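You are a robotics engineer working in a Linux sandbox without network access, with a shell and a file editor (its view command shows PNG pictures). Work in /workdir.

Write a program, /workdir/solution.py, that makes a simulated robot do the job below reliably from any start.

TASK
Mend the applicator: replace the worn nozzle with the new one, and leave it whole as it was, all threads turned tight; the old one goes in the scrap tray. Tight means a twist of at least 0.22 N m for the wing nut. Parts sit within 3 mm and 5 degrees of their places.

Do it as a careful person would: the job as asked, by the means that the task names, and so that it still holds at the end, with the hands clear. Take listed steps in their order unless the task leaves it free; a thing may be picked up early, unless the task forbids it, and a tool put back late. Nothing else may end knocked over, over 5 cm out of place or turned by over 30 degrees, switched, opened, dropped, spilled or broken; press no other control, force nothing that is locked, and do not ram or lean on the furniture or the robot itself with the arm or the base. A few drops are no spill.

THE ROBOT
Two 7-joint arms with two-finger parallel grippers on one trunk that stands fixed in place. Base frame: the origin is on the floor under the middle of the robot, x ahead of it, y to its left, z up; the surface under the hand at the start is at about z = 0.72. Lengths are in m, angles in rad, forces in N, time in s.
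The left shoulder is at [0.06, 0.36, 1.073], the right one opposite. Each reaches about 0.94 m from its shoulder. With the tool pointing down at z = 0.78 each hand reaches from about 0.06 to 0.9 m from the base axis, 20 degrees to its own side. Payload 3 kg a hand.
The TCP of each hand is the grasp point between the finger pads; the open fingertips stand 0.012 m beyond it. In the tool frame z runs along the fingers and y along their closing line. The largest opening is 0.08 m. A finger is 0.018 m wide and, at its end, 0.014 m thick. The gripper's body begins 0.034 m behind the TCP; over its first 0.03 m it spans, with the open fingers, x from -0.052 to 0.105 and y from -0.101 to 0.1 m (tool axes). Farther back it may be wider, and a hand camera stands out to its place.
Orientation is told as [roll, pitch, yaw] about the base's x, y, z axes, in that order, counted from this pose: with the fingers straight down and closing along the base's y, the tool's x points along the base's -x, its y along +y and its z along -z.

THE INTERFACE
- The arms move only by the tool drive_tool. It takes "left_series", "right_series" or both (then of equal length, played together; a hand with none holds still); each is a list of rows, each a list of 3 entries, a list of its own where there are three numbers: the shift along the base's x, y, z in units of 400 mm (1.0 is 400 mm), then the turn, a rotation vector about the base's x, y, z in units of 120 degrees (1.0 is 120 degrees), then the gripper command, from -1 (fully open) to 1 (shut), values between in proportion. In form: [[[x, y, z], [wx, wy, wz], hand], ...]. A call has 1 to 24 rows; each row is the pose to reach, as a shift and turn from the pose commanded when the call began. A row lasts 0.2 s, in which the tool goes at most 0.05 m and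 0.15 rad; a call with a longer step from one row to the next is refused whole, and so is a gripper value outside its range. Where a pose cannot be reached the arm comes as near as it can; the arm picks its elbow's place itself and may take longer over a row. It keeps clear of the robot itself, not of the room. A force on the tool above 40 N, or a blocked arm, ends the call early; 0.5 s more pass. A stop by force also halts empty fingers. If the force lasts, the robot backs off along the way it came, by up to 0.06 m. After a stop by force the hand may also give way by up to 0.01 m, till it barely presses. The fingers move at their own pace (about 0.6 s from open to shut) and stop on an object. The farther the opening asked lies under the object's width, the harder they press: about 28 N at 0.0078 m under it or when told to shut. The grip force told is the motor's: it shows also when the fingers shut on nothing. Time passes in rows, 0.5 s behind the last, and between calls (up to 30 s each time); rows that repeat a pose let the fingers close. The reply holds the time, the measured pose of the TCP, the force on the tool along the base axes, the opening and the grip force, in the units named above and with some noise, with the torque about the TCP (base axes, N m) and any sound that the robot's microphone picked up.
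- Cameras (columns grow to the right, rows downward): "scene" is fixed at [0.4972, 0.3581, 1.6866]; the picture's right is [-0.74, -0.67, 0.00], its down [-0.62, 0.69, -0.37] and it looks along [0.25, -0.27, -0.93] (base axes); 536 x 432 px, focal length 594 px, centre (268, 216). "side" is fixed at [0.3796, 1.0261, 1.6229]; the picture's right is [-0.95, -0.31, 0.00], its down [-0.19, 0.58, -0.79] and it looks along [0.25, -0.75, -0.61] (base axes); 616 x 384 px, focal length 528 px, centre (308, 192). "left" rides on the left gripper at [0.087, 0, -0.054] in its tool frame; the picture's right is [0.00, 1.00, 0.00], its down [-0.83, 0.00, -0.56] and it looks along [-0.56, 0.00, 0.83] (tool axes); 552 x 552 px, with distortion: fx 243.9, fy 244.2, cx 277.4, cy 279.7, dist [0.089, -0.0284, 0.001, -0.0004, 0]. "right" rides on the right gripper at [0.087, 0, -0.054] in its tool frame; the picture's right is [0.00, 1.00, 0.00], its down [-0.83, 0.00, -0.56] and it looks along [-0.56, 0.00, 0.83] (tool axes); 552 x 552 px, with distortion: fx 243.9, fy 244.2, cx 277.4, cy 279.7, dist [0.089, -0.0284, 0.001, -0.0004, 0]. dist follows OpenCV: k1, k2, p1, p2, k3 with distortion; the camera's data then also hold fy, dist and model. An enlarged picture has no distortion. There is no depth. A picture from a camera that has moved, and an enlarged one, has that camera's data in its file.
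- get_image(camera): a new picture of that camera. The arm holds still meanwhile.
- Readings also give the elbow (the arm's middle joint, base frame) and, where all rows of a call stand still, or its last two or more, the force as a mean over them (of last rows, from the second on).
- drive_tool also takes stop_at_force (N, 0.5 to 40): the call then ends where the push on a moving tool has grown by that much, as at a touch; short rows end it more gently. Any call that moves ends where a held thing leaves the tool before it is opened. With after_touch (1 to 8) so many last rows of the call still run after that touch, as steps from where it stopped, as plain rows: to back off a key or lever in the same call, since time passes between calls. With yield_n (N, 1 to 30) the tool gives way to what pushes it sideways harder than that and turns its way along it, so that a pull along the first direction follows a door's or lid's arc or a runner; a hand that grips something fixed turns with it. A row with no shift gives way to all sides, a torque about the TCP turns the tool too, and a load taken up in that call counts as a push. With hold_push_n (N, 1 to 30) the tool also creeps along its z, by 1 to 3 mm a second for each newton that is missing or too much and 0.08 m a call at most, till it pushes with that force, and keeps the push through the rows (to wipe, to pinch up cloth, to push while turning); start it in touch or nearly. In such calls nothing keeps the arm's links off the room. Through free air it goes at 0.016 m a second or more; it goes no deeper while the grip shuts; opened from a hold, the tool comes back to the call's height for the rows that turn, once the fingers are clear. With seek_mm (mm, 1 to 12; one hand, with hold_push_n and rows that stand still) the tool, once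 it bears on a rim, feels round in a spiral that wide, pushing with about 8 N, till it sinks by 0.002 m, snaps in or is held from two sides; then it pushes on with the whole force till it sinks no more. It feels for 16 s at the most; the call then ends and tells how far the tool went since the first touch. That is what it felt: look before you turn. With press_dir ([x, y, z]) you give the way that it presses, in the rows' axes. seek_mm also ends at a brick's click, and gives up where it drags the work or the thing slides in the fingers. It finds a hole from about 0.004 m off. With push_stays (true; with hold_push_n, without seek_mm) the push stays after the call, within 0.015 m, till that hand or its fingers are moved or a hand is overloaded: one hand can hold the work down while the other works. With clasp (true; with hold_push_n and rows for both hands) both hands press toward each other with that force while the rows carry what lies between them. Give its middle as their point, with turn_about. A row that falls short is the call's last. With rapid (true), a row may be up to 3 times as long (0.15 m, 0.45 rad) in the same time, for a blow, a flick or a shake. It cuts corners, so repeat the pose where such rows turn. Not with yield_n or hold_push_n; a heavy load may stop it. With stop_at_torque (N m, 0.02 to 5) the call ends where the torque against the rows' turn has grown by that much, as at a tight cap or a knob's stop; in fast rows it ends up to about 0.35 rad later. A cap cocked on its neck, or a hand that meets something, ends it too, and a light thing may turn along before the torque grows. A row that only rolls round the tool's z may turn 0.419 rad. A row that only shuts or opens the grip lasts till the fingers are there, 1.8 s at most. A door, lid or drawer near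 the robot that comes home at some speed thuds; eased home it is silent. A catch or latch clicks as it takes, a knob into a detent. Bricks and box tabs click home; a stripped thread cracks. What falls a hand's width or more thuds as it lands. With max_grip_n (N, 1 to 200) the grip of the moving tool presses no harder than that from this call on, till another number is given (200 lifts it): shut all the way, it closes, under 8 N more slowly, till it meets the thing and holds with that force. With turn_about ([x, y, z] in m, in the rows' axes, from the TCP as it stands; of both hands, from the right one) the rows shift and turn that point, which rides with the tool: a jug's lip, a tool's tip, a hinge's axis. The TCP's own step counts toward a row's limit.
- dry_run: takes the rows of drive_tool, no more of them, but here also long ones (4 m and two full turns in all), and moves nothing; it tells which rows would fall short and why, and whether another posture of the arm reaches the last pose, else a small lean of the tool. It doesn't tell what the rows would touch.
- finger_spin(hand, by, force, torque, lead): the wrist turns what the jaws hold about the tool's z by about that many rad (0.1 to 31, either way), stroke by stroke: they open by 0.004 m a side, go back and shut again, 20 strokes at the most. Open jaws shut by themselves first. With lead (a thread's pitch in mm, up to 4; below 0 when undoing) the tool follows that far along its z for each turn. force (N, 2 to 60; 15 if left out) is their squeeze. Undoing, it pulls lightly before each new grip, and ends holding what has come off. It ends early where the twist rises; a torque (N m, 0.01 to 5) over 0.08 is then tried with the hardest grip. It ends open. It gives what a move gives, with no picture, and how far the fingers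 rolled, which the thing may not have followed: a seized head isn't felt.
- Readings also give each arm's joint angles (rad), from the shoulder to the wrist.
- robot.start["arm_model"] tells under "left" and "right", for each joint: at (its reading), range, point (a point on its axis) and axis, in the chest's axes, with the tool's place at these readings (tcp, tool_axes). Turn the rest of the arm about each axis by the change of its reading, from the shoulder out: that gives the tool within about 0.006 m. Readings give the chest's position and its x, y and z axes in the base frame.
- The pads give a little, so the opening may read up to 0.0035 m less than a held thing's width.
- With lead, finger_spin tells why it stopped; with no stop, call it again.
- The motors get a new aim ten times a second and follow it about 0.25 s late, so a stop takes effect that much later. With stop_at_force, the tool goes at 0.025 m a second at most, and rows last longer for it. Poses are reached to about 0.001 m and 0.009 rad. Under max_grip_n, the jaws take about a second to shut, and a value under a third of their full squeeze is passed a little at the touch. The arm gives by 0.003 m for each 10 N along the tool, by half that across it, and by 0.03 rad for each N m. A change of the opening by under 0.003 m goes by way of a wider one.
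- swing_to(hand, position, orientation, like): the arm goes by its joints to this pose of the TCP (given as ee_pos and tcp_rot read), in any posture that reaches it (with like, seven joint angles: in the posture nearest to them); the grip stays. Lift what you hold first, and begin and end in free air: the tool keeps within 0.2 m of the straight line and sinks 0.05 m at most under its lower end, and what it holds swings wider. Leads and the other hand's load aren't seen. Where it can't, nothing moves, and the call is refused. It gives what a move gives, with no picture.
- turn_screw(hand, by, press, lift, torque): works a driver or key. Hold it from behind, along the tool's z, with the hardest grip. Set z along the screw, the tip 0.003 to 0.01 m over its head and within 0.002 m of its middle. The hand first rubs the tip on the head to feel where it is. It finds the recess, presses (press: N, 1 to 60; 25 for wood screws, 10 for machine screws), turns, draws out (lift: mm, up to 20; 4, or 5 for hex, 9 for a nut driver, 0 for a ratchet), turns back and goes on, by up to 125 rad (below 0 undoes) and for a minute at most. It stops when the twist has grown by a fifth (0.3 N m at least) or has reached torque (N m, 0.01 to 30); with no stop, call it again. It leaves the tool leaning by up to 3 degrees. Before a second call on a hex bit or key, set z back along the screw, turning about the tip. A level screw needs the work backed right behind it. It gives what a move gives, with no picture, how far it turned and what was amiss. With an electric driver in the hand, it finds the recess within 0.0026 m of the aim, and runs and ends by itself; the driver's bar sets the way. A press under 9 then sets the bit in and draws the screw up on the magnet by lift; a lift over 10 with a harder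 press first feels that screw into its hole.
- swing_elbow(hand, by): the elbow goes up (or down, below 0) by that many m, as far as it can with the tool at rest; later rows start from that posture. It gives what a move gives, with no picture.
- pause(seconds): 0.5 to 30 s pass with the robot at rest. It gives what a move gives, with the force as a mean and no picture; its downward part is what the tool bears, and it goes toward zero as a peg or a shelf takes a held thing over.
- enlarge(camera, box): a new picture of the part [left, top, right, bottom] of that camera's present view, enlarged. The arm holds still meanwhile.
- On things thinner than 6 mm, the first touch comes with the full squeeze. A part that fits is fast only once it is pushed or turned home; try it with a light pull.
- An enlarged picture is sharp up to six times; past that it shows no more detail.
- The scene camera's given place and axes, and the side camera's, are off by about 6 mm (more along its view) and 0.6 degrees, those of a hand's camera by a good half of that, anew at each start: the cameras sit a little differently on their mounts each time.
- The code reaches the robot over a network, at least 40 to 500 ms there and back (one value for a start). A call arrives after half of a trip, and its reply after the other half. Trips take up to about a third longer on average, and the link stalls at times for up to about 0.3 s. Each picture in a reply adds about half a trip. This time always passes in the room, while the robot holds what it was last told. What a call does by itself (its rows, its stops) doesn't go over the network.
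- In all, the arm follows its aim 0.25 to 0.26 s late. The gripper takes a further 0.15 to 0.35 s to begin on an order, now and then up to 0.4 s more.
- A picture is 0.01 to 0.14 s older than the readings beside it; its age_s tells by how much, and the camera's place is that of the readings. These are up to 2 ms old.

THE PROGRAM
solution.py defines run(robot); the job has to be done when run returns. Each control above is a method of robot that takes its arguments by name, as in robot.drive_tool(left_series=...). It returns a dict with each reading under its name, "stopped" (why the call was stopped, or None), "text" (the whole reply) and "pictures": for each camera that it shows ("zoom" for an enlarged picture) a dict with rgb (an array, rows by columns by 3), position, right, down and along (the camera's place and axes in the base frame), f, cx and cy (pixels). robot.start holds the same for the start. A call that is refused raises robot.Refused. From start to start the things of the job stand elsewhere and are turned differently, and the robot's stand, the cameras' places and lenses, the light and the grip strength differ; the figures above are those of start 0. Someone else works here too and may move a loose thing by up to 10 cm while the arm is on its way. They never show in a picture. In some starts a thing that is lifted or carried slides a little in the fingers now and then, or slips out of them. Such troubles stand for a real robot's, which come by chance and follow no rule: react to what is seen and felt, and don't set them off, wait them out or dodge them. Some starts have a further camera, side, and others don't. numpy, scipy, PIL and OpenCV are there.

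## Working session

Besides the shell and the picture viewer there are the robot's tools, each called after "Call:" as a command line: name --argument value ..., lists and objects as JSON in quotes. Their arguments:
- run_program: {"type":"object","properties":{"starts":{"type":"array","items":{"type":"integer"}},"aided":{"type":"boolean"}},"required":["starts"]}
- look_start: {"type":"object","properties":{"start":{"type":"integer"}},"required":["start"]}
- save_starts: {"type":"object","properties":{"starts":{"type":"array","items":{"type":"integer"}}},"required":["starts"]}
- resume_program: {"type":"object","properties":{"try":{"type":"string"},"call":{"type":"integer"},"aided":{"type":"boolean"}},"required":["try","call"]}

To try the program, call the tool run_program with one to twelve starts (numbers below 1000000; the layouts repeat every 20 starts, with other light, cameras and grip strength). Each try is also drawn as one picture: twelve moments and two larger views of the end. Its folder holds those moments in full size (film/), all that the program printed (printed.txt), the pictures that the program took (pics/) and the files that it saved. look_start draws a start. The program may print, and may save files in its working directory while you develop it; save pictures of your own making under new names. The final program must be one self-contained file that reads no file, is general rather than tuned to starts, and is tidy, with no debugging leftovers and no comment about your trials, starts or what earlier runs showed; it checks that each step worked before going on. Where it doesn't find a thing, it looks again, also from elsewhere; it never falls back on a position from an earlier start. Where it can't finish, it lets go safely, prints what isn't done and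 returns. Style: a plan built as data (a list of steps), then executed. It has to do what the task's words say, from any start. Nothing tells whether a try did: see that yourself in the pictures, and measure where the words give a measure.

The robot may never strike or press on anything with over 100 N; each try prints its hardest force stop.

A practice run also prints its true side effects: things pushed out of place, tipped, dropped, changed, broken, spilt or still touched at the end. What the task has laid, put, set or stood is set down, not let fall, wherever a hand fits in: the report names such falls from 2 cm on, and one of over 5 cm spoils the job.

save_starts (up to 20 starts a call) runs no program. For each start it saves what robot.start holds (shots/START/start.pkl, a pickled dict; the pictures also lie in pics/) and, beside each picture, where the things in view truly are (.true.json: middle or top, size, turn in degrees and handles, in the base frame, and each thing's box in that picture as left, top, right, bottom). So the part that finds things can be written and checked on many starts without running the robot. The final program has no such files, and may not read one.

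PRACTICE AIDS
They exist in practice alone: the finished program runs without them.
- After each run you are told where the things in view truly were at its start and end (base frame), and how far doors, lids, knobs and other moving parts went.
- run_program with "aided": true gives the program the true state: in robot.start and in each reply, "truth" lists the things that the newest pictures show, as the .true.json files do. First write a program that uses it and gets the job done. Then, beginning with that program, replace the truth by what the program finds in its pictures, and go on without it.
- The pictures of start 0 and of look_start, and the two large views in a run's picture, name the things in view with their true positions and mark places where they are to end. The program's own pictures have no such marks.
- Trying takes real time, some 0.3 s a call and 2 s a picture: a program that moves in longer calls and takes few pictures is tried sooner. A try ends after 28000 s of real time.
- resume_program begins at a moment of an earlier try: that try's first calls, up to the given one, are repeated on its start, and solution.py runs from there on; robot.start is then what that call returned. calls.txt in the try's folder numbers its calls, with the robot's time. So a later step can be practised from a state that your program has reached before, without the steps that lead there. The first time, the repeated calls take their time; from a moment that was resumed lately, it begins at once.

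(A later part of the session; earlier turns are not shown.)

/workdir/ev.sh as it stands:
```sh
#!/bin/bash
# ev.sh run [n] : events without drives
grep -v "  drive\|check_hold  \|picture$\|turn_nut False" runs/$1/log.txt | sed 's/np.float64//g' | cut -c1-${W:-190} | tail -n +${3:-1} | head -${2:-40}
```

```bash
cd /workdir; sed -n 160,182p runs/031_start35/log.txt | cut -c1-200; echo; sed -n 370,396p runs/031_start36/log.txt | cut -c1-200; echo; sed -n 310,335p runs/031_start37/log.txt | cut -c1-200; echo; sed -n 85,106p runs/031_start35/log.txt | cut -c1-200
```

```text
[104 257s] check_hold     
[105 257s] picture
[105 257s] see_wings  left nut at [0.7345 0.2059 0.8205] yaw 67.5 lean 0.0 | err [-0.5 -0.1  0.5] true yaw 65.0 tilt 0   
[106 258s]   drive 1  [0.7352, 0.2054, 0.854] [-0.004, 0.0, 1.178] F [-0.3, -0.1, 0.0] T -0.03 w 0.0341 [[0.6, 0.8, -0.5, 1.6, 0.4, 0.9, 1.2]]
[107 260s]   drive 6 {'stop_at_force': 5} [0.7353, 0.2063, 0.8273] [-0.003, 0.002, 1.175] F [0.6, 0.3, -0.5] T 0.01 w 0.0341 [[0.6, 0.8, -0.5, 1.6, 0.5, 0.8, 1.1]]
[107 260s] check_hold     
[108 261s]   drive 1  [0.7352, 0.2064, 0.8273] [-0.003, 0.002, 1.175] F [-0.2, -0.4, -1.0] T 0.02 w 0.0174 [[0.6, 0.8, -0.5, 1.6, 0.5, 0.8, 1.1]]
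[109 262s]   drive 1  [0.7351, 0.2066, 0.8273] [0.002, 0.0, 1.48] F [-3.1, -0.2, 0.3] T 0.01 w 0.0164 [[0.7, 0.8, -0.5, 1.6, 0.5, 0.9, 1.4]]
[109 262s] turn_nut False left nut at [0.7356 0.206  0.821 ] yaw 84.5 lean 0.0 | err [0.6 0.  1. ] true yaw 65.0 tilt 0   [0.7356 0.206 ]
[110 263s]   drive 3  [0.7358, 0.2064, 0.8306] [0.0, 0.0, 1.475] F [-3.1, 0.7, 0.4] T 0.01 w 0.0163 [[0.7, 0.8, -0.5, 1.6, 0.5, 0.9, 1.4]]
[110 263s] check_hold  left nut at [0.7358 0.2064 0.8244] yaw 84.5 lean 0.0 | err [-0.2  1.4  0.4] true yaw 64.0 tilt 0   
[111 265s]   drive 5 {'stop_at_force': 7} [0.736, 0.2055, 0.8449] [-0.002, 0.002, 1.475] F [0.1, -0.3, 0.3] T -0.01 w 0.0163 [[0.7, 0.8, -0.5, 1.6, 0.5, 0.9, 1.4]]
[111 265s] check_hold  left nut at [0.736  0.2055 0.8387] yaw 84.5 lean 0.2 | err [0.  1.5 0.7] true yaw 64.0 tilt 0   
[111 265s] take  left nut at [0.736  0.2055 0.8387] yaw 84.5 lean 0.2 | err [0.  1.5 0.7] true yaw 64.0 tilt 0  inhand [  0.   0. -19.] 
[111 265s] best_move left nut 0.1s cost 4.0/0.0 w 0.016 [0.736 0.206 0.845] [85.0, 0.0, -0.0] -> [0.58  0.09  0.739] [-90.0, 0.0, -0.0] tilt 0
[112 266s]   drive 2  [0.735, 0.2059, 0.8597] [0.0, 0.0, 1.475] F [0.0, 0.6, -0.2] T -0.01 w 0.0163 [[0.7, 0.8, -0.5, 1.6, 0.5, 0.9, 1.4]]
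[112 266s] check_hold  left nut at [0.735  0.2059 0.8534] yaw 84.5 lean 0.0 | err [0.  0.9 0.5] true yaw 64.0 tilt 0   
[113 270s]   drive 14  [0.6584, 0.1473, 0.8182] [-0.005, -0.001, -0.045] F [0.3, -0.7, 0.0] T 0.02 w 0.0163 [[0.6, 0.6, -0.3, 1.9, 0.3, 0.7, 0.1]]
[114 273s]   drive 14  [0.5806, 0.0903, 0.7838] [0.004, 0.0, -1.573] F [-0.1, -0.6, -0.7] T -0.01 w 0.0163 [[0.4, 0.6, 0.0, 2.1, -0.1, 0.5, -1.1]]
[114 273s] check_hold  left nut at [0.5806 0.0903 0.7776] yaw -90.1 lean 0.2 | err [-0.4 -0.7  0.6] true yaw -111.0 tilt 0   
[115 274s]   drive 3  [0.58, 0.089, 0.7639] [0.002, 0.0, -1.573] F [-0.2, -0.2, -0.9] T 0.0 w 0.0163 [[0.4, 0.6, 0.0, 2.0, -0.1, 0.5, -1.1]]
[115 274s] check_hold  left nut at [0.58   0.089  0.7577] yaw -90.1 lean 0.1 | err [ 0.  -1.   0.7] true yaw -111.0 tilt 0   
[116 274s] picture

[219 507s]   drive 1  [0.7528, 0.2575, 0.8299] [-0.012, -0.019, 0.103] F [0.1, -0.8, 0.3] T -0.02 w 0.0341 [[0.6, 0.8, -0.5, 1.6, 0.5, 0.8, -0.0]]
[220 509s]   drive 9 {'stop_at_force': 15} [0.752, 0.2555, 0.8678] [-0.012, -0.019, 0.103] F [0.0, 0.4, 0.8] T -0.01 w 0.0341 [[0.6, 0.8, -0.5, 1.6, 0.5, 0.9, -0.0]]
[220 509s] check_hold     
[221 514s]   drive 18  [0.733, 0.2552, 0.8521] [0.002, 0.002, -1.576] F [-0.4, 0.3, -0.4] T 0.02 w 0.0341 [[0.3, 0.7, -0.2, 1.7, 0.2, 0.8, -1.5]]
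[221 514s] check_hold     
[222 514s] picture
[222 514s] see_wings  left nut at [0.7357 0.2553 0.8204] yaw 90.0 lean 0.0 | err [ 0.7 -0.7  0.4] true yaw -88.0 tilt 0   
[223 515s]   drive 1  [0.7337, 0.2548, 0.8531] [0.002, 0.002, -1.576] F [0.0, 0.0, -1.0] T 0.02 w 0.0341 [[0.3, 0.7, -0.2, 1.7, 0.2, 0.8, -1.5]]
[224 517s]   drive 6 {'stop_at_force': 5} [0.7346, 0.2554, 0.826] [0.002, 0.002, -1.576] F [0.1, -0.5, -0.8] T 0.0 w 0.0341 [[0.3, 0.7, -0.2, 1.7, 0.2, 0.8, -1.5]]
[224 517s] check_hold     
[225 518s]   drive 1  [0.7351, 0.2553, 0.826] [0.004, 0.002, -1.576] F [2.7, 0.0, 0.2] T -0.03 w 0.0174 [[0.3, 0.7, -0.2, 1.7, 0.2, 0.8, -1.5]]
[226 520s]   drive 8  [0.7354, 0.2561, 0.8272] [0.002, 0.004, 1.548] F [-3.0, 0.9, 0.2] T -0.03 w 0.0174 [[0.8, 0.9, -0.7, 1.6, 0.7, 0.9, 1.3]]
[226 520s] turn_nut False left nut at [0.7348 0.2558 0.8217] yaw 88.6 lean 0.0 | err [-0.2  0.8 -0.3] true yaw 90.0 tilt 0   [0.7348 0.2558]
[227 521s]   drive 3  [0.735, 0.2555, 0.8316] [0.0, 0.005, 1.545] F [0.0, 0.9, 0.1] T 0.02 w 0.0174 [[0.8, 0.9, -0.7, 1.6, 0.7, 0.9, 1.3]]
[227 521s] check_hold  left nut at [0.735  0.2555 0.8254] yaw 88.5 lean 0.3 | err [-0.   0.5 -0.6] true yaw 90.0 tilt 0   
[228 523s]   drive 5 {'stop_at_force': 7} [0.7341, 0.255, 0.8447] [0.002, 0.005, 1.545] F [-0.4, -0.4, -0.9] T 0.01 w 0.0174 [[0.8, 0.9, -0.8, 1.6, 0.7, 0.9, 1.3]]
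[228 523s] check_hold  left nut at [0.7341 0.255  0.8385] yaw 88.5 lean 0.3 | err [ 0.1 -0.  -0.5] true yaw 90.0 tilt 0   
[228 523s] take  left nut at [0.7341 0.255  0.8385] yaw 88.5 lean 0.3 | err [ 0.1 -0.  -0.5] true yaw 90.0 tilt 0  inhand [  0.   0. -19.] 
[228 523s] best_move left nut 0.1s cost 1.7/0.0 w 0.017 [0.734 0.255 0.845] [89.0, 0.0, 0.0] -> [0.63  0.21  0.739] [0.0, 0.0, 0.0] tilt 0
[229 524s]   drive 2  [0.7341, 0.2567, 0.8611] [0.0, 0.005, 1.545] F [-1.4, 0.5, -0.7] T 0.03 w 0.0174 [[0.8, 0.9, -0.8, 1.6, 0.7, 1.0, 1.3]]
[229 524s] check_hold  left nut at [0.7341 0.2567 0.8549] yaw 88.5 lean 0.3 | err [ 0.1  0.7 -1.1] true yaw 90.0 tilt 0   
[230 528s]   drive 16  [0.63, 0.2099, 0.7742] [0.002, -0.004, 0.007] F [0.0, 0.4, -0.3] T -0.03 w 0.0174 [[0.8, 0.7, -0.5, 2.0, 0.6, 0.6, -0.1]]
[230 528s] check_hold  left nut at [0.63   0.2099 0.768 ] yaw 0.4 lean 0.3 | err [ 0.  -0.1 -1. ] true yaw 2.0 tilt 0   
[231 529s]   drive 2  [0.6292, 0.2105, 0.765] [0.002, -0.004, -0.002] F [-0.4, 0.4, -0.5] T -0.01 w 0.0174 [[0.7, 0.7, -0.5, 2.0, 0.6, 0.5, -0.1]]
[231 529s] check_hold  left nut at [0.6292 0.2105 0.7588] yaw -0.1 lean 0.3 | err [ 0.2  0.5 -0.2] true yaw 2.0 tilt 0   
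[232 529s] picture
[232 529s] check_grip  left nut at [0.6294 0.2103 0.7587] yaw -0.1 lean 0.2 | err [ 0.4  0.3 -0.3] true yaw 2.0 tilt 0  inhand [ -0.   0. -19.] 

[189 467s]   drive 9 {'stop_at_force': 15} [0.7452, 0.2508, 0.873] [-0.01, -0.019, -0.021] F [0.0, 0.4, 0.5] T 0.01 w 0.0419 [[0.5, 0.7, -0.4, 1.6, 0.3, 0.9, -0.1]]
[189 467s] check_hold     
[190 471s]   drive 16  [0.7346, 0.2562, 0.8534] [0.0, -0.004, -1.44] F [-0.3, -0.2, -0.3] T 0.0 w 0.0349 [[0.3, 0.7, -0.1, 1.7, 0.1, 0.8, -1.4]]
[190 471s] check_hold     
[191 471s] picture
[191 471s] see_wings  left nut at [0.7345 0.2563 0.8206] yaw 112.5 lean 0.0 | err [-0.5  0.3  0.6] true yaw 116.0 tilt 0   
[192 473s]   drive 2  [0.7349, 0.255, 0.8528] [-0.003, 0.002, -1.18] F [0.1, -0.4, 0.1] T 0.02 w 0.0349 [[0.3, 0.7, -0.2, 1.7, 0.2, 0.8, -1.1]]
[193 475s]   drive 6 {'stop_at_force': 5} [0.735, 0.2566, 0.8272] [-0.003, 0.002, -1.182] F [-0.7, -0.5, 0.1] T -0.02 w 0.0349 [[0.3, 0.7, -0.2, 1.7, 0.2, 0.8, -1.1]]
[193 475s] check_hold     
[194 476s]   drive 1  [0.7349, 0.2565, 0.8271] [0.0, -0.005, -1.182] F [0.2, -0.6, -0.7] T -0.01 w 0.0172 [[0.3, 0.7, -0.2, 1.7, 0.2, 0.8, -1.1]]
[195 479s]   drive 7  [0.735, 0.2561, 0.8272] [-0.002, 0.003, 1.548] F [-0.2, 0.7, -0.1] T -0.01 w 0.0172 [[0.7, 0.9, -0.7, 1.6, 0.7, 0.9, 1.3]]
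[195 479s] turn_nut False left nut at [0.7352 0.2559 0.8216] yaw 88.7 lean 0.0 | err [ 0.2 -0.1  0.6] true yaw -88.0 tilt 1   [0.7352 0.2559]
[196 480s]   drive 3  [0.7346, 0.256, 0.8301] [-0.002, 0.003, 1.544] F [-0.9, -0.2, 0.2] T -0.03 w 0.0172 [[0.7, 0.9, -0.7, 1.6, 0.6, 0.9, 1.3]]
[196 480s] check_hold  left nut at [0.7346 0.256  0.8239] yaw 88.5 lean 0.2 | err [-0.4 -0.   0.9] true yaw -88.0 tilt 1   
[197 482s]   drive 5 {'stop_at_force': 7} [0.7352, 0.2565, 0.8449] [-0.002, 0.003, 1.543] F [-0.7, -0.6, 0.1] T -0.01 w 0.0172 [[0.7, 0.8, -0.7, 1.6, 0.6, 0.9, 1.3]]
[197 482s] check_hold  left nut at [0.7352 0.2565 0.8387] yaw 88.4 lean 0.2 | err [ 0.2 -0.5  0.7] true yaw -88.0 tilt 1   
[197 482s] ===== aside
[197 482s] take  left nut at [0.7352 0.2565 0.8387] yaw 88.4 lean 0.2 | err [ 0.2 -0.5  0.7] true yaw -88.0 tilt 1  inhand [  0.   0. -19.] 
[197 482s] best_move left nut 0.1s cost 1.7/0.0 w 0.017 [0.735 0.256 0.845] [88.0, 0.0, -0.0] -> [0.63  0.21  0.739] [0.0, 0.0, -0.0] tilt 0
[198 483s]   drive 2  [0.7351, 0.2561, 0.8615] [0.003, -0.002, 1.545] F [-0.1, 0.1, 0.4] T 0.0 w 0.0172 [[0.7, 0.8, -0.7, 1.6, 0.6, 0.9, 1.4]]
[198 483s] check_hold  left nut at [0.7351 0.2561 0.8553] yaw 88.5 lean 0.2 | err [0.1 0.1 0.3] true yaw -88.0 tilt 0   
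[198 483s] INJECT DROP left nut 3 17
[199 487s]   drive 8  [0.6916, 0.2366, 0.8641] [0.0, -0.003, 0.904] F [-0.1, 0.3, 0.2] T -0.03 w 0.0001 [[0.8, 0.7, -0.6, 1.8, 0.5, 0.8, 0.8]]
[200 488s]   drive 1  [0.6916, 0.2366, 0.8641] [0.0, -0.003, 0.904] F [0.1, 0.1, 0.1] T 0.02 w 0.0341 [[0.8, 0.7, -0.6, 1.8, 0.5, 0.8, 0.8]]
[201 491s]   drive 9 {'stop_at_force': 15} [0.6907, 0.2365, 0.9051] [0.0, -0.005, 0.904] F [0.5, -0.3, 0.4] T 0.03 w 0.0341 [[0.8, 0.6, -0.7, 1.8, 0.4, 0.9, 0.8]]
[201 491s] check_hold     

[62 137s]   drive 3  [0.7352, 0.2063, 0.826] [0.0, -0.002, 1.476] F [0.6, -1.1, -5.0] T 0.03 w 0.0165 [[0.6, 0.8, -0.4, 1.6, 0.4, 0.8, 1.5]]
[63 142s]   drive 13  [0.7351, 0.2067, 0.8242] [0.005, 0.0, -1.667] F [2.5, -0.1, -0.1] T -0.03 w 0.0165 [[0.1, 0.8, 0.2, 1.6, -0.2, 0.8, -1.3]]
[64 144s]   drive 8  [0.7352, 0.205, 0.8249] [0.005, 0.0, 1.486] F [-1.7, -2.8, -1.2] T -0.06 w 0.0165 [[0.6, 0.8, -0.4, 1.6, 0.4, 0.8, 1.5]]
[64 144s] turn_nut False left nut at [0.7355 0.2058 0.8197] yaw 84.6 lean 0.0 | err [ 0.5 -0.2 -0.3] true yaw 63.0 tilt 0   [0.7355 0.2058]
[65 146s]   drive 3  [0.7352, 0.205, 0.8249] [0.003, 0.002, 1.486] F [5.8, -4.0, -8.2] T -0.03 w 0.0165 [[0.6, 0.8, -0.4, 1.6, 0.4, 0.8, 1.5]]
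[66 150s]   drive 13  [0.735, 0.205, 0.8261] [0.0, 0.0, -1.667] F [0.7, -0.9, 0.6] T 0.0 w 0.0165 [[0.1, 0.8, 0.2, 1.6, -0.2, 0.8, -1.4]]
[67 153s]   drive 8  [0.735, 0.2065, 0.8269] [-0.001, -0.002, 1.487] F [3.2, 2.7, 0.6] T -0.06 w 0.0165 [[0.6, 0.8, -0.4, 1.6, 0.4, 0.8, 1.5]]
[67 153s] turn_nut False left nut at [0.7354 0.2057 0.8203] yaw 84.6 lean 0.0 | err [ 0.4 -0.3  0.3] true yaw -116.0 tilt 0   [0.7354 0.2057]
[68 154s]   drive 3  [0.735, 0.2065, 0.8269] [-0.001, -0.002, 1.487] F [4.6, 0.8, -5.4] T 0.02 w 0.0165 [[0.6, 0.8, -0.4, 1.6, 0.4, 0.8, 1.5]]
[69 158s]   drive 13  [0.7351, 0.205, 0.8262] [0.002, 0.002, -1.667] F [-1.8, 0.9, 0.3] T 0.01 w 0.0165 [[0.1, 0.8, 0.1, 1.6, -0.1, 0.8, -1.4]]
[70 161s]   drive 8  [0.7348, 0.206, 0.8274] [-0.002, -0.002, 1.483] F [0.2, 3.2, -0.3] T 0.02 w 0.0165 [[0.6, 0.8, -0.5, 1.6, 0.4, 0.8, 1.5]]
[70 161s] turn_nut False left nut at [0.7356 0.2058 0.821 ] yaw 84.6 lean 0.0 | err [ 0.6  0.8 -1. ] true yaw 64.0 tilt 0   [0.7356 0.2058]
[71 162s]   drive 3  [0.7347, 0.2055, 0.8309] [-0.002, -0.002, 1.479] F [0.1, 2.5, -1.0] T -0.02 w 0.0165 [[0.6, 0.8, -0.5, 1.6, 0.4, 0.8, 1.5]]
[71 162s] check_hold  left nut at [0.7347 0.2055 0.8247] yaw 84.7 lean 0.2 | err [-0.3  0.5 -0.3] true yaw 64.0 tilt 0   
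[72 163s]   drive 5 {'stop_at_force': 7} [0.735, 0.2051, 0.8449] [-0.002, 0.0, 1.476] F [0.9, 1.1, 0.2] T 0.04 w 0.0165 [[0.6, 0.8, -0.5, 1.6, 0.4, 0.9, 1.5]]
[72 163s] check_hold  left nut at [0.735  0.2051 0.8387] yaw 84.6 lean 0.1 | err [ 0.   1.1 -0.3] true yaw 63.0 tilt 0   
[72 163s] ===== aside
[72 163s] take  left nut at [0.735  0.2051 0.8387] yaw 84.6 lean 0.1 | err [ 0.   1.1 -0.3] true yaw 63.0 tilt 0  inhand [  0.   0. -19.] 
[72 163s] best_move left nut 0.1s cost 3.9/0.0 w 0.017 [0.735 0.205 0.845] [85.0, -0.0, -0.0] -> [0.58  0.09  0.739] [-90.0, 0.0, 0.0] tilt 0
[73 165s]   drive 3  [0.7359, 0.2064, 0.8637] [-0.002, 0.0, 1.476] F [0.2, -0.1, -1.0] T -0.03 w 0.0165 [[0.6, 0.8, -0.5, 1.6, 0.4, 0.9, 1.5]]
[73 165s] check_hold  left nut at [0.7359 0.2064 0.8575] yaw 84.6 lean 0.1 | err [-0.1  0.4 -0.5] true yaw 63.0 tilt 0   
[73 165s] INJECT DROP left nut 0 14
```

```bash
cd /workdir; cat runs/031_start32/printed.txt; W=230 ./ev.sh 031_start32 70 20; 
```

```text
aside: a move was stopped (the held thing left the tool; the commanded pose is now the measured one)
the left nut slipped out of the fingers
ENDED Budget()
[91 266s] sightings left nut 10.0s [(0.63, [0.937, 0.176, 0.766], 175), (0.59, [0.936, 0.174, 0.768], 90), (0.58, [0.936, 0.176, 0.766], 0), (0.58, [0.936, 0.177, 0.772], 166), (0.57, [0.936, 0.175, 0.768], 78)]
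[91 266s] examine False left nut at [0.7342 0.2542 0.8553] yaw 88.4 lean 0.1 | err [11.2 26.2 36.3] true yaw -92.0 tilt 90   
[100 296s] sightings left nut 8.9s [(0.75, [0.724, 0.224, 0.823], 172), (0.75, [0.724, 0.224, 0.823], 176), (0.74, [0.724, 0.224, 0.822], 90), (0.72, [0.723, 0.223, 0.822], 84), (0.71, [0.726, 0.228, 0.821], 90)]
[100 296s] examine True left nut at [0.7235 0.2239 0.8233] yaw -109.2 lean 171.9 | err [ 0.5 -4.1  4.3] true yaw -92.0 tilt 90   
[100 296s] search  left nut at [0.7235 0.2239 0.8233] yaw -109.2 lean 171.9 | err [ 0.5 -4.1  4.3] true yaw -92.0 tilt 90   
[100 296s] best_move left nut 4.1s cost 36.0/4.2 w 0.037 [0.723 0.224 0.826] [-42.0, -24.0, 0.0] -> [ 0.57  -0.04   0.737] [-21.0, -17.0, -3.0] tilt 164
[103 320s] confirm False left nut at [0.7235 0.2239 0.8233] yaw -109.2 lean 171.9 | err [ 0.5 -4.1  4.3] true yaw -92.0 tilt 90 agree 0.00  
[112 342s] sightings left nut 7.9s [(0.55, [0.904, 0.17, 0.79], 90), (0.55, [0.9, 0.16, 0.797], 180), (0.54, [0.898, 0.163, 0.797], 0), (0.54, [0.902, 0.164, 0.794], 43), (0.54, [0.899, 0.16, 0.797], 180)]
[112 342s] sightings left nut 9.2s [(0.7, [0.728, 0.228, 0.822], 90), (0.67, [0.724, 0.227, 0.822], 161), (0.62, [0.724, 0.228, 0.823], 127), (0.6, [0.725, 0.231, 0.819], 38), (0.6, [0.727, 0.228, 0.821], 63)]
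[112 342s] sightings left nut 8.1s [(0.53, [0.903, 0.464, 0.729], 90), (0.51, [0.841, 0.429, 0.765], 0), (0.51, [0.908, 0.468, 0.724], 90), (0.48, [0.891, 0.457, 0.734], 153), (0.47, [0.896, 0.461, 0.728], 166)]
[112 342s] sightings left nut 8.8s [(0.5, [0.831, 0.401, 0.761], 90), (0.49, [0.828, 0.398, 0.765], 168), (0.47, [0.83, 0.4, 0.764], 97), (0.47, [0.831, 0.399, 0.779], 90), (0.47, [0.828, 0.398, 0.766], 174)]
[112 342s] sightings left nut 8.5s [(0.68, [0.727, 0.239, 0.813], 38), (0.63, [0.727, 0.241, 0.808], 0), (0.59, [0.729, 0.242, 0.813], 148), (0.44, [0.728, 0.24, 0.811], 180), (0.16, [0.73, 0.25, 0.826], 90)]
[120 390s] sightings left nut 9.9s [(0.76, [0.724, 0.224, 0.824], 170), (0.75, [0.724, 0.224, 0.823], 175), (0.71, [0.723, 0.224, 0.822], 90), (0.7, [0.723, 0.224, 0.822], 0), (0.69, [0.723, 0.224, 0.822], 8)]
[120 390s] examine True left nut at [0.7238 0.2238 0.8236] yaw -107.5 lean 170.2 | err [ 0.8 -4.2  4.6] true yaw -92.0 tilt 90   
[120 390s] search  left nut at [0.7238 0.2238 0.8236] yaw -107.5 lean 170.2 | err [ 0.8 -4.2  4.6] true yaw -92.0 tilt 90   
[120 390s] best_move left nut 6.3s cost 38.6/3.6 w 0.037 [0.723 0.225 0.826] [-40.0, 24.0, 0.0] -> [ 0.569 -0.02   0.737] [-24.0, 33.0, -4.0] tilt 161
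[125 425s] best_move left nut 0.1s cost 30.7/0.0 w 0.027 [0.722 0.225 0.856] [-41.0, 24.0, 0.0] -> [ 0.57  -0.02   0.738] [-24.0, 33.0, -4.0] tilt 161
[128 436s] check_grip  left nut at [ 0.5705 -0.02    0.7701] yaw -89.0 lean 160.9 | err [ 4.5 -1.   3.1] true yaw 8.0 tilt 86  inhand [-0.8  0.2  9.6] 
[131 442s] release  left nut at [ 0.5708 -0.0204  0.7431] yaw -89.0 lean 160.9 | err [9.8 0.6 4.1] true yaw 169.0 tilt 90   
[140 464s] sightings left nut 10.6s [(0.63, [0.563, -0.022, 0.74], 30), (0.61, [0.561, -0.026, 0.741], 0), (0.6, [0.561, -0.025, 0.742], 0), (0.6, [0.561, -0.026, 0.743], 180), (0.59, [0.561, -0.026, 0.744], 179)]
[140 464s] examine False left nut at [ 0.5708 -0.0204  0.7344] yaw -88.8 lean 141.9 | err [ 8.8  0.6 -4.6] true yaw 55.0 tilt 90   
[149 494s] sightings left nut 9.8s [(0.64, [0.561, -0.025, 0.741], 0), (0.63, [0.561, -0.025, 0.741], 178), (0.62, [0.561, -0.025, 0.742], 173), (0.6, [0.561, -0.026, 0.742], 9), (0.6, [0.56, -0.026, 0.733], 0)]
[149 494s] sightings left nut 8.5s [(0.61, [0.904, 0.153, 0.78], 160), (0.61, [0.902, 0.153, 0.78], 162), (0.54, [0.893, 0.151, 0.781], 90), (0.54, [0.893, 0.151, 0.781], 90), (0.33, [0.861, 0.126, 0.8], 90)]
[149 494s] sightings left nut 8.4s [(0.74, [0.725, 0.132, 0.823], 69), (0.12, [0.733, 0.149, 0.729], 90), (0.09, [0.732, 0.149, 0.733], 180), (0.09, [0.732, 0.145, 0.731], 90), (0.02, [0.731, 0.152, 0.729], 90)]
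[149 494s] sightings left nut 8.6s [(0.34, [0.817, 0.115, 0.808], 90), (0.34, [0.827, 0.118, 0.805], 129), (0.33, [0.861, 0.126, 0.796], 90), (0.32, [0.86, 0.125, 0.799], 90), (0.32, [0.861, 0.124, 0.794], 82)]
[149 494s] sightings left nut 8.2s [(0.35, [0.724, 0.24, 0.832], 18), (0.34, [0.719, 0.23, 0.835], 0), (0.32, [0.719, 0.232, 0.833], 177), (0.31, [0.722, 0.239, 0.831], 170), (0.31, [0.731, 0.252, 0.828], 124)]
[157 543s] sightings left nut 10.7s [(0.06, [0.735, 0.147, 0.729], 90), (0.06, [0.719, 0.151, 0.729], 90), (0.04, [0.73, 0.131, 0.733], 180), (0.03, [0.733, 0.138, 0.733], 0)]
[157 543s] examine False left nut at [ 0.5708 -0.0204  0.7344] yaw -88.8 lean 141.9 | err [ 8.8  0.6 -4.6] true yaw 55.0 tilt 90   
[166 574s] sightings left nut 11.6s [(0.59, [0.56, -0.025, 0.744], 179), (0.59, [0.56, -0.025, 0.744], 179), (0.59, [0.561, -0.025, 0.742], 0), (0.59, [0.562, -0.026, 0.733], 0), (0.58, [0.56, -0.026, 0.744], 172)]
[166 574s] examine False left nut at [ 0.5708 -0.0204  0.7344] yaw -88.8 lean 141.9 | err [ 8.8  0.6 -4.6] true yaw 55.0 tilt 90   
[175 607s] sightings left nut 12.6s [(0.58, [0.907, 0.16, 0.777], 90), (0.56, [0.909, 0.157, 0.774], 159), (0.56, [0.909, 0.157, 0.774], 160), (0.56, [0.907, 0.157, 0.775], 165), (0.55, [0.907, 0.157, 0.775], 165)]
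[175 607s] sightings left nut 11.3s [(0.56, [0.825, 0.406, 0.78], 90), (0.56, [0.825, 0.406, 0.78], 90), (0.54, [0.823, 0.404, 0.781], 104), (0.54, [0.824, 0.405, 0.781], 86), (0.53, [0.828, 0.413, 0.774], 0)]
[175 607s] sightings left nut 9.7s [(0.54, [0.821, 0.403, 0.782], 90), (0.53, [0.827, 0.41, 0.777], 44), (0.53, [0.822, 0.404, 0.782], 108), (0.53, [0.822, 0.403, 0.782], 90), (0.53, [0.822, 0.404, 0.782], 108)]
[175 607s] sightings left nut 8.5s [(0.09, [0.744, 0.149, 0.734], 178), (0.08, [0.73, 0.143, 0.732], 90), (0.06, [0.74, 0.148, 0.733], 0), (0.06, [0.74, 0.148, 0.733], 0)]
[175 607s] sightings left nut 10.2s [(0.11, [0.739, 0.264, 0.824], 0), (0.1, [0.739, 0.264, 0.824], 13), (0.1, [0.744, 0.263, 0.825], 136), (0.09, [0.738, 0.262, 0.825], 0), (0.09, [0.732, 0.255, 0.828], 55)]
[183 655s] sightings left nut 9.3s [(0.38, [0.919, 0.169, 0.783], 90), (0.35, [0.917, 0.162, 0.781], 168), (0.32, [0.918, 0.169, 0.781], 156), (0.29, [0.915, 0.158, 0.787], 21), (0.29, [0.916, 0.169, 0.781], 162)]
[183 655s] examine False left nut at [ 0.5708 -0.0204  0.7344] yaw -88.8 lean 141.9 | err [ 8.8  0.6 -4.6] true yaw 55.0 tilt 90   
[192 685s] sightings left nut 7.4s [(0.44, [0.828, 0.412, 0.778], 155), (0.43, [0.828, 0.413, 0.776], 13), (0.43, [0.826, 0.411, 0.776], 0), (0.42, [0.826, 0.409, 0.776], 180), (0.42, [0.83, 0.415, 0.776], 90)]
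[192 685s] examine False left nut at [ 0.5708 -0.0204  0.7344] yaw -88.8 lean 141.9 | err [ 8.8  0.6 -4.6] true yaw 55.0 tilt 90   
[201 714s] sightings left nut 11.4s [(0.56, [0.825, 0.406, 0.78], 90), (0.56, [0.825, 0.406, 0.78], 90), (0.53, [0.823, 0.404, 0.781], 103), (0.53, [0.822, 0.404, 0.781], 109), (0.53, [0.828, 0.413, 0.774], 0)]
[201 714s] sightings left nut 12.3s [(0.56, [0.825, 0.406, 0.78], 90), (0.54, [0.828, 0.407, 0.772], 90), (0.53, [0.822, 0.404, 0.781], 109), (0.53, [0.828, 0.413, 0.774], 0), (0.53, [0.828, 0.413, 0.774], 0)]
[201 714s] sightings left nut 12.0s [(0.46, [0.805, 0.354, 0.8], 90), (0.46, [0.805, 0.352, 0.804], 124), (0.29, [0.81, 0.34, 0.802], 90), (0.29, [0.806, 0.345, 0.801], 27), (0.29, [0.806, 0.34, 0.805], 180)]
[201 714s] sightings left nut 12.0s [(0.1, [0.741, 0.26, 0.824], 90), (0.08, [0.746, 0.265, 0.733], 0), (0.08, [0.745, 0.262, 0.827], 142), (0.07, [0.748, 0.263, 0.733], 180), (0.07, [0.743, 0.26, 0.819], 36)]
[209 763s] sightings left nut 11.9s [(0.52, [0.815, 0.332, 0.799], 180), (0.51, [0.813, 0.33, 0.801], 0), (0.51, [0.815, 0.335, 0.799], 43), (0.5, [0.814, 0.337, 0.8], 158), (0.49, [0.817, 0.344, 0.8], 90)]
[209 763s] sightings left nut 12.8s [(0.42, [0.84, 0.439, 0.765], 0), (0.39, [0.843, 0.443, 0.764], 8), (0.37, [0.844, 0.448, 0.76], 116), (0.36, [0.846, 0.456, 0.753], 90), (0.35, [0.845, 0.453, 0.758], 113)]
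[209 763s] sightings left nut 12.6s [(0.1, [0.741, 0.26, 0.824], 90), (0.08, [0.746, 0.265, 0.733], 0), (0.08, [0.745, 0.262, 0.827], 142), (0.07, [0.748, 0.263, 0.733], 180), (0.07, [0.743, 0.26, 0.819], 36)]
[217 813s] sightings left nut 7.8s [(0.55, [0.828, 0.338, 0.79], 90), (0.51, [0.829, 0.337, 0.789], 122), (0.51, [0.827, 0.336, 0.781], 0), (0.5, [0.827, 0.335, 0.787], 38), (0.48, [0.823, 0.34, 0.78], 90)]
[217 813s] examine False left nut at [ 0.5708 -0.0204  0.7344] yaw -88.8 lean 141.9 | err [ 8.8  0.6 -4.6] true yaw 55.0 tilt 90   
[226 840s] sightings left nut 10.9s [(0.54, [0.819, 0.344, 0.795], 178), (0.52, [0.818, 0.344, 0.795], 178), (0.46, [0.817, 0.347, 0.796], 69), (0.4, [0.813, 0.349, 0.798], 90), (0.39, [0.814, 0.344, 0.8], 132)]
[226 840s] sightings left nut 11.3s [(0.42, [0.842, 0.441, 0.763], 0), (0.39, [0.846, 0.452, 0.757], 0), (0.36, [0.847, 0.455, 0.752], 39), (0.36, [0.845, 0.452, 0.758], 117), (0.36, [0.846, 0.455, 0.756], 117)]
[226 840s] sightings left nut 11.0s [(0.55, [0.846, 0.421, 0.768], 90), (0.54, [0.839, 0.418, 0.772], 24), (0.52, [0.842, 0.419, 0.771], 110), (0.52, [0.828, 0.413, 0.775], 0), (0.52, [0.827, 0.413, 0.775], 0)]
[226 840s] sightings left nut 10.5s [(0.19, [0.731, 0.254, 0.733], 90), (0.15, [0.74, 0.261, 0.737], 166), (0.13, [0.741, 0.257, 0.733], 180), (0.12, [0.739, 0.253, 0.733], 0), (0.06, [0.738, 0.26, 0.827], 0)]
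[234 889s] sightings left nut 7.7s [(0.43, [0.85, 0.417, 0.769], 180), (0.41, [0.855, 0.421, 0.768], 90), (0.4, [0.854, 0.422, 0.768], 95), (0.4, [0.854, 0.418, 0.735], 174), (0.39, [0.843, 0.417, 0.769], 23)]
[234 889s] examine False left nut at [ 0.5708 -0.0204  0.7344] yaw -88.8 lean 141.9 | err [ 8.8  0.6 -4.6] true yaw 55.0 tilt 90   
[235 899s] BUDGET
```

```bash
cd /workdir; cat runs/031_start34/printed.txt; W=230 ./ev.sh 031_start34 90 20 | grep -n "INJECT\|sight\|exam\|search\|====" ; cat exam.py; cat t10.py
```

```text
aside: a move was stopped (the held thing left the tool; the commanded pose is now the measured one)
the left nut slipped out of the fingers
aside: the left nut is nowhere to be seen
ENDED Budget()
1:[91 221s] sightings left nut 5.4s [(0.74, [0.73, 0.24, 0.812], 167), (0.73, [0.729, 0.24, 0.812], 165), (0.73, [0.729, 0.24, 0.812], 164), (0.67, [0.728, 0.24, 0.813], 152), (0.61, [0.731, 0.245, 0.802], 180)]
2:[91 221s] examine True left nut at [0.7297 0.24   0.8121] yaw 74.5 lean 167.3 | err [ 1.7  9.  -6.9] true yaw -93.0 tilt 90   
3:[91 221s] search  left nut at [0.7297 0.24   0.8121] yaw 74.5 lean 167.3 | err [ 1.7  9.  -6.9] true yaw -93.0 tilt 90   
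6:[103 254s] sightings left nut 7.3s [(0.67, [0.73, 0.232, 0.82], 90), (0.66, [0.73, 0.231, 0.82], 94), (0.65, [0.727, 0.23, 0.821], 165), (0.62, [0.729, 0.235, 0.818], 40), (0.61, [0.728, 0.233, 0.82], 162)]
7:[103 254s] sightings left nut 8.9s [(0.48, [0.823, 0.363, 0.785], 49), (0.48, [0.823, 0.367, 0.79], 90), (0.48, [0.823, 0.365, 0.785], 90), (0.47, [0.826, 0.367, 0.787], 151), (0.46, [0.824, 0.364, 0.791], 34)]
8:[103 254s] sightings left nut 9.2s [(0.49, [0.907, 0.467, 0.719], 0), (0.49, [0.903, 0.454, 0.726], 90), (0.49, [0.902, 0.457, 0.729], 90), (0.49, [0.902, 0.458, 0.73], 90), (0.48, [0.906, 0.463, 0.724], 19)]
9:[103 254s] sightings left nut 8.9s [(0.53, [0.513, 0.173, 0.731], 116), (0.52, [0.513, 0.172, 0.738], 131), (0.52, [0.513, 0.174, 0.738], 131), (0.52, [0.513, 0.169, 0.738], 131)]
10:[103 254s] sightings left nut 8.5s [(0.67, [0.731, 0.243, 0.811], 139), (0.62, [0.729, 0.235, 0.818], 40), (0.54, [0.73, 0.24, 0.812], 180), (0.5, [0.729, 0.238, 0.813], 0), (0.19, [0.734, 0.252, 0.826], 90)]
11:[111 297s] sightings left nut 8.2s [(0.75, [0.727, 0.228, 0.823], 180), (0.71, [0.727, 0.229, 0.822], 166), (0.68, [0.726, 0.229, 0.823], 157), (0.68, [0.73, 0.233, 0.821], 90), (0.67, [0.73, 0.233, 0.822], 78)]
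12:[111 297s] examine True left nut at [0.7269 0.2276 0.8227] yaw 77.3 lean 180.0 | err [-1.1 -3.4  3.7] true yaw -93.0 tilt 90   
13:[111 297s] search  left nut at [0.7269 0.2276 0.8227] yaw 77.3 lean 180.0 | err [-1.1 -3.4  3.7] true yaw -93.0 tilt 90   
18:[131 352s] sightings left nut 10.2s [(0.67, [0.649, 0.134, 0.739], 0), (0.66, [0.649, 0.135, 0.742], 179), (0.66, [0.649, 0.135, 0.742], 179), (0.66, [0.648, 0.136, 0.737], 15), (0.65, [0.649, 0.136, 0.742], 175)]
19:[131 352s] examine False left nut at [0.6492 0.1408 0.7331] yaw 135.3 lean 180.0 | err [ 3.2  3.8 -5.9] true yaw 133.0 tilt 90   
20:[140 377s] sightings left nut 9.1s [(0.74, [0.647, 0.136, 0.739], 90), (0.71, [0.647, 0.136, 0.741], 90), (0.69, [0.648, 0.135, 0.741], 96), (0.64, [0.648, 0.134, 0.742], 158), (0.64, [0.649, 0.134, 0.74], 0)]
21:[140 377s] sightings left nut 8.8s [(0.42, [0.788, 0.367, 0.786], 136), (0.33, [0.789, 0.361, 0.781], 40), (0.32, [0.788, 0.358, 0.781], 48), (0.29, [0.785, 0.355, 0.781], 90), (0.28, [0.792, 0.366, 0.776], 129)]
22:[140 377s] sightings left nut 9.1s [(0.53, [0.763, 0.309, 0.826], 90), (0.52, [0.761, 0.308, 0.828], 128), (0.52, [0.768, 0.312, 0.821], 50), (0.52, [0.759, 0.308, 0.825], 180), (0.52, [0.771, 0.309, 0.825], 180)]
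23:[140 377s] sightings left nut 9.8s [(0.54, [0.816, 0.343, 0.797], 60), (0.53, [0.814, 0.339, 0.799], 0), (0.53, [0.816, 0.342, 0.797], 23), (0.52, [0.819, 0.347, 0.793], 63), (0.52, [0.811, 0.34, 0.799], 90)]
24:[140 377s] sightings left nut 10.4s [(0.11, [0.748, 0.252, 0.733], 0), (0.09, [0.738, 0.268, 0.824], 151), (0.09, [0.742, 0.254, 0.825], 0), (0.08, [0.735, 0.262, 0.828], 180), (0.08, [0.737, 0.271, 0.822], 180)]
25:[148 421s] sightings left nut 10.5s [(0.67, [0.648, 0.136, 0.739], 0), (0.66, [0.648, 0.135, 0.737], 15), (0.65, [0.649, 0.135, 0.742], 180), (0.64, [0.65, 0.136, 0.742], 176), (0.64, [0.646, 0.137, 0.742], 146)]
26:[148 421s] examine False left nut at [0.6492 0.1408 0.7331] yaw 135.3 lean 180.0 | err [ 3.2  3.8 -5.9] true yaw 133.0 tilt 90   
27:[157 448s] sightings left nut 10.8s [(0.54, [0.83, 0.339, 0.786], 90), (0.53, [0.83, 0.339, 0.789], 112), (0.52, [0.83, 0.336, 0.782], 0), (0.52, [0.826, 0.347, 0.788], 90), (0.51, [0.824, 0.347, 0.788], 0)]
28:[157 448s] examine False left nut at [0.6492 0.1408 0.7331] yaw 135.3 lean 180.0 | err [ 3.2  3.8 -5.9] true yaw 133.0 tilt 90   
29:[166 474s] sightings left nut 11.7s [(0.37, [0.79, 0.368, 0.786], 143), (0.34, [0.794, 0.37, 0.776], 44), (0.33, [0.791, 0.363, 0.78], 90), (0.31, [0.795, 0.371, 0.774], 128), (0.29, [0.788, 0.365, 0.777], 0)]
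30:[166 474s] sightings left nut 11.6s [(0.55, [0.825, 0.424, 0.733], 0), (0.49, [0.822, 0.405, 0.783], 90), (0.49, [0.819, 0.405, 0.782], 90), (0.48, [0.822, 0.401, 0.783], 0), (0.48, [0.832, 0.411, 0.777], 45)]
31:[166 474s] sightings left nut 13.1s [(0.49, [0.822, 0.349, 0.792], 37), (0.49, [0.824, 0.353, 0.79], 55), (0.46, [0.82, 0.352, 0.791], 69), (0.44, [0.825, 0.352, 0.786], 0), (0.44, [0.822, 0.358, 0.788], 90)]
32:[166 474s] sightings left nut 13.7s [(0.49, [0.719, 0.257, 0.801], 0), (0.23, [0.726, 0.244, 0.807], 43), (0.13, [0.737, 0.267, 0.811], 28), (0.09, [0.738, 0.246, 0.733], 180), (0.08, [0.737, 0.269, 0.806], 0)]
33:[174 519s] sightings left nut 10.4s [(0.45, [0.839, 0.424, 0.714], 90), (0.44, [0.837, 0.424, 0.711], 65), (0.42, [0.841, 0.42, 0.729], 90), (0.4, [0.833, 0.417, 0.729], 90), (0.4, [0.826, 0.421, 0.73], 27)]
34:[174 519s] examine False left nut at [0.6492 0.1408 0.7331] yaw 135.3 lean 180.0 | err [ 3.2  3.8 -5.9] true yaw 133.0 tilt 90   
35:[183 547s] sightings left nut 12.6s [(0.49, [0.831, 0.422, 0.733], 180), (0.46, [0.842, 0.415, 0.775], 55), (0.45, [0.848, 0.421, 0.773], 158), (0.45, [0.843, 0.418, 0.776], 152), (0.43, [0.824, 0.402, 0.781], 180)]
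36:[183 547s] sightings left nut 11.3s [(0.39, [0.794, 0.369, 0.79], 90), (0.38, [0.795, 0.368, 0.787], 90), (0.38, [0.797, 0.373, 0.786], 71), (0.37, [0.795, 0.369, 0.79], 90), (0.37, [0.793, 0.37, 0.798], 18)]
37:[183 547s] sightings left nut 9.7s [(0.48, [0.824, 0.44, 0.733], 0), (0.46, [0.85, 0.48, 0.739], 90), (0.46, [0.836, 0.468, 0.757], 90), (0.45, [0.833, 0.455, 0.764], 90), (0.45, [0.83, 0.448, 0.764], 0)]
38:[183 547s] sightings left nut 10.4s [(0.49, [0.719, 0.257, 0.801], 0), (0.23, [0.726, 0.244, 0.807], 43), (0.13, [0.737, 0.267, 0.811], 28), (0.09, [0.738, 0.246, 0.733], 180), (0.08, [0.737, 0.269, 0.806], 0)]
39:[191 590s] sightings left nut 9.5s [(0.39, [0.794, 0.369, 0.79], 90), (0.38, [0.795, 0.368, 0.787], 90), (0.38, [0.797, 0.373, 0.786], 71), (0.37, [0.795, 0.369, 0.79], 90), (0.36, [0.792, 0.37, 0.784], 135)]
40:[191 590s] sightings left nut 10.5s [(0.47, [0.834, 0.456, 0.76], 0), (0.46, [0.836, 0.461, 0.757], 11), (0.46, [0.84, 0.465, 0.756], 90), (0.45, [0.834, 0.458, 0.758], 52), (0.44, [0.838, 0.462, 0.757], 90)]
41:[191 590s] sightings left nut 11.0s [(0.49, [0.719, 0.257, 0.801], 0), (0.23, [0.726, 0.244, 0.807], 43), (0.13, [0.737, 0.267, 0.811], 28), (0.09, [0.738, 0.246, 0.733], 180), (0.08, [0.737, 0.269, 0.806], 0)]
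42:[199 636s] sightings left nut 11.5s [(0.48, [0.843, 0.475, 0.752], 90), (0.47, [0.834, 0.456, 0.76], 0), (0.46, [0.836, 0.46, 0.757], 12), (0.45, [0.845, 0.476, 0.752], 86), (0.45, [0.834, 0.458, 0.758], 50)]
43:[199 636s] sightings left nut 12.6s [(0.5, [0.839, 0.415, 0.775], 56), (0.5, [0.828, 0.407, 0.781], 90), (0.47, [0.847, 0.42, 0.773], 156), (0.47, [0.846, 0.419, 0.774], 155), (0.47, [0.847, 0.416, 0.773], 180)]
44:[199 636s] sightings left nut 12.5s [(0.31, [0.749, 0.246, 0.809], 172), (0.29, [0.75, 0.248, 0.809], 171), (0.27, [0.752, 0.257, 0.8], 0), (0.26, [0.751, 0.252, 0.733], 0), (0.25, [0.752, 0.256, 0.801], 7)]
45:[207 680s] sightings left nut 9.9s [(0.41, [0.834, 0.412, 0.729], 90), (0.4, [0.834, 0.411, 0.733], 0), (0.39, [0.834, 0.41, 0.734], 175), (0.35, [0.844, 0.411, 0.778], 90), (0.35, [0.839, 0.414, 0.778], 0)]
46:[207 680s] examine False left nut at [0.6492 0.1408 0.7331] yaw 135.3 lean 180.0 | err [ 3.2  3.8 -5.9] true yaw 133.0 tilt 90   
47:[216 707s] sightings left nut 12.5s [(0.46, [0.828, 0.437, 0.733], 0), (0.46, [0.833, 0.457, 0.758], 0), (0.45, [0.834, 0.456, 0.761], 90), (0.45, [0.844, 0.464, 0.733], 180), (0.45, [0.844, 0.464, 0.733], 180)]
48:[216 707s] sightings left nut 11.9s [(0.3, [0.808, 0.385, 0.787], 90), (0.29, [0.808, 0.39, 0.788], 90), (0.29, [0.804, 0.384, 0.786], 90), (0.26, [0.813, 0.395, 0.791], 141), (0.26, [0.808, 0.387, 0.784], 59)]
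49:[216 707s] sightings left nut 13.2s [(0.12, [0.731, 0.266, 0.733], 0), (0.11, [0.747, 0.263, 0.733], 0), (0.09, [0.733, 0.269, 0.818], 90), (0.08, [0.731, 0.266, 0.733], 180), (0.08, [0.742, 0.271, 0.815], 135)]
50:[216 707s] search TROUBLE the left nut is nowhere to be seen
52:[226 754s] sightings left nut 7.7s [(0.64, [0.648, 0.134, 0.74], 0), (0.63, [0.648, 0.135, 0.74], 174), (0.62, [0.648, 0.134, 0.74], 8), (0.62, [0.648, 0.135, 0.74], 177), (0.59, [0.646, 0.134, 0.733], 0)]
53:[226 754s] sightings left nut 7.1s [(0.51, [0.798, 0.382, 0.773], 147), (0.5, [0.794, 0.376, 0.772], 0), (0.47, [0.787, 0.366, 0.779], 180), (0.46, [0.794, 0.373, 0.78], 135), (0.44, [0.801, 0.379, 0.771], 36)]
54:[226 754s] sightings left nut 7.2s [(0.42, [0.721, 0.15, 0.733], 180), (0.42, [0.721, 0.15, 0.733], 180), (0.38, [0.723, 0.149, 0.733], 0), (0.35, [0.721, 0.151, 0.737], 90)]
55:[226 754s] sightings left nut 8.4s [(0.55, [0.762, 0.307, 0.83], 134), (0.55, [0.767, 0.309, 0.827], 160), (0.54, [0.758, 0.305, 0.831], 180), (0.5, [0.811, 0.34, 0.797], 90), (0.5, [0.808, 0.338, 0.802], 90)]
56:[226 754s] sightings left nut 8.8s [(0.08, [0.735, 0.258, 0.834], 180), (0.08, [0.74, 0.264, 0.821], 0), (0.07, [0.736, 0.256, 0.831], 137), (0.07, [0.742, 0.263, 0.819], 12), (0.06, [0.736, 0.263, 0.825], 0)]
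import sys,re,glob
for f in sorted(sum([glob.glob(f'runs/{a}*/log.txt') for a in sys.argv[1:]],[])):
    last=None; out=[]
    for l in open(f):
        if ' sightings ' in l: last=l
        m=re.search(r'\] examine (True|False) (.*?) at .*?(err \[([^]]*)\].*tilt (\S+))?\s*$',l)
        if m and last:
            s=re.search(r'\[\((\S+), (\[[^]]*\]), (\d+)',last)
            if not s: continue
            e=max(abs(float(x)) for x in m.group(4).split()) if m.group(4) else -1
            out.append(f"{m.group(2).split()[-1] if 'nut' in m.group(2) else m.group(2).split()[0]}:{s.group(1)}"+(f"(F {s.group(2)})" if m.group(1)=='False' else f"(e{e:.0f} {s.group(3)}/{m.group(5)}{' '+s.group(2) if e>5 or e<0 else ''})"))
    print(f[5:-8],' '.join(dict.fromkeys(out)))
# offline search: run first-picture-number part
exec(open('t9.py').read().split("if __name__")[0])
def job_at(run,d):
    j=job_of(run,d); R='runs/'+run
    fs=sorted(glob.glob(R+'/state*.pkl') or glob.glob('runs/022_'+run.split('_')[1]+'/state*.pkl'),key=lambda f:int(re.search(r'state(\d+)',f).group(1)))
    b=next(x for x in (pickle.load(open(f,'rb'))[3] for f in fs) if x)
    j.bench=Bench.__new__(Bench); j.bench.__dict__.update(b)
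    for n in d.get('lost',[]): j.parts[n].lost=True
    return j
def pics(run,n0,k):
    ns=sorted(int(re.search(r'/v(\d+)',f).group(1)) for f in glob.glob(f'runs/{run}/v*.jpg'))
    return [vload(f'runs/{run}/v{n:03d}') for n in [n for n in ns if n<=n0][-k:]]
def tryit(run,n0,name,k=4):
    VD=pics(run,n0,k); views=[v for v,_ in VD]; d=VD[-1][1]; j=job_at(run,d); p=j.parts[name]
    p.lost=True
    for v in views: j.mark_known(v)
    print(run,n0,name,'truth',[(t['centre'],t['tilt']) for t in d['truth'] if t['name']==('wing nut' if 'nut' in name else name)])
    for c in list(j.likely_places(p,views))[:1]:
        t0=time.time(); f=j.sightings(p,views,[c],True)
        print('   ',np.round(c,3),f'{time.time()-t0:.1f}s',[(round(float(s),2),np.round(p.kind.centre(fr),3).tolist(),round(np.degrees(lean(fr)))) for s,fr in f[:4]],flush=True)
if __name__=='__main__':
    a=sys.argv[1:]
    for i in range(0,len(a),3): tryit(a[i],int(a[i+1]),a[i+2])
```

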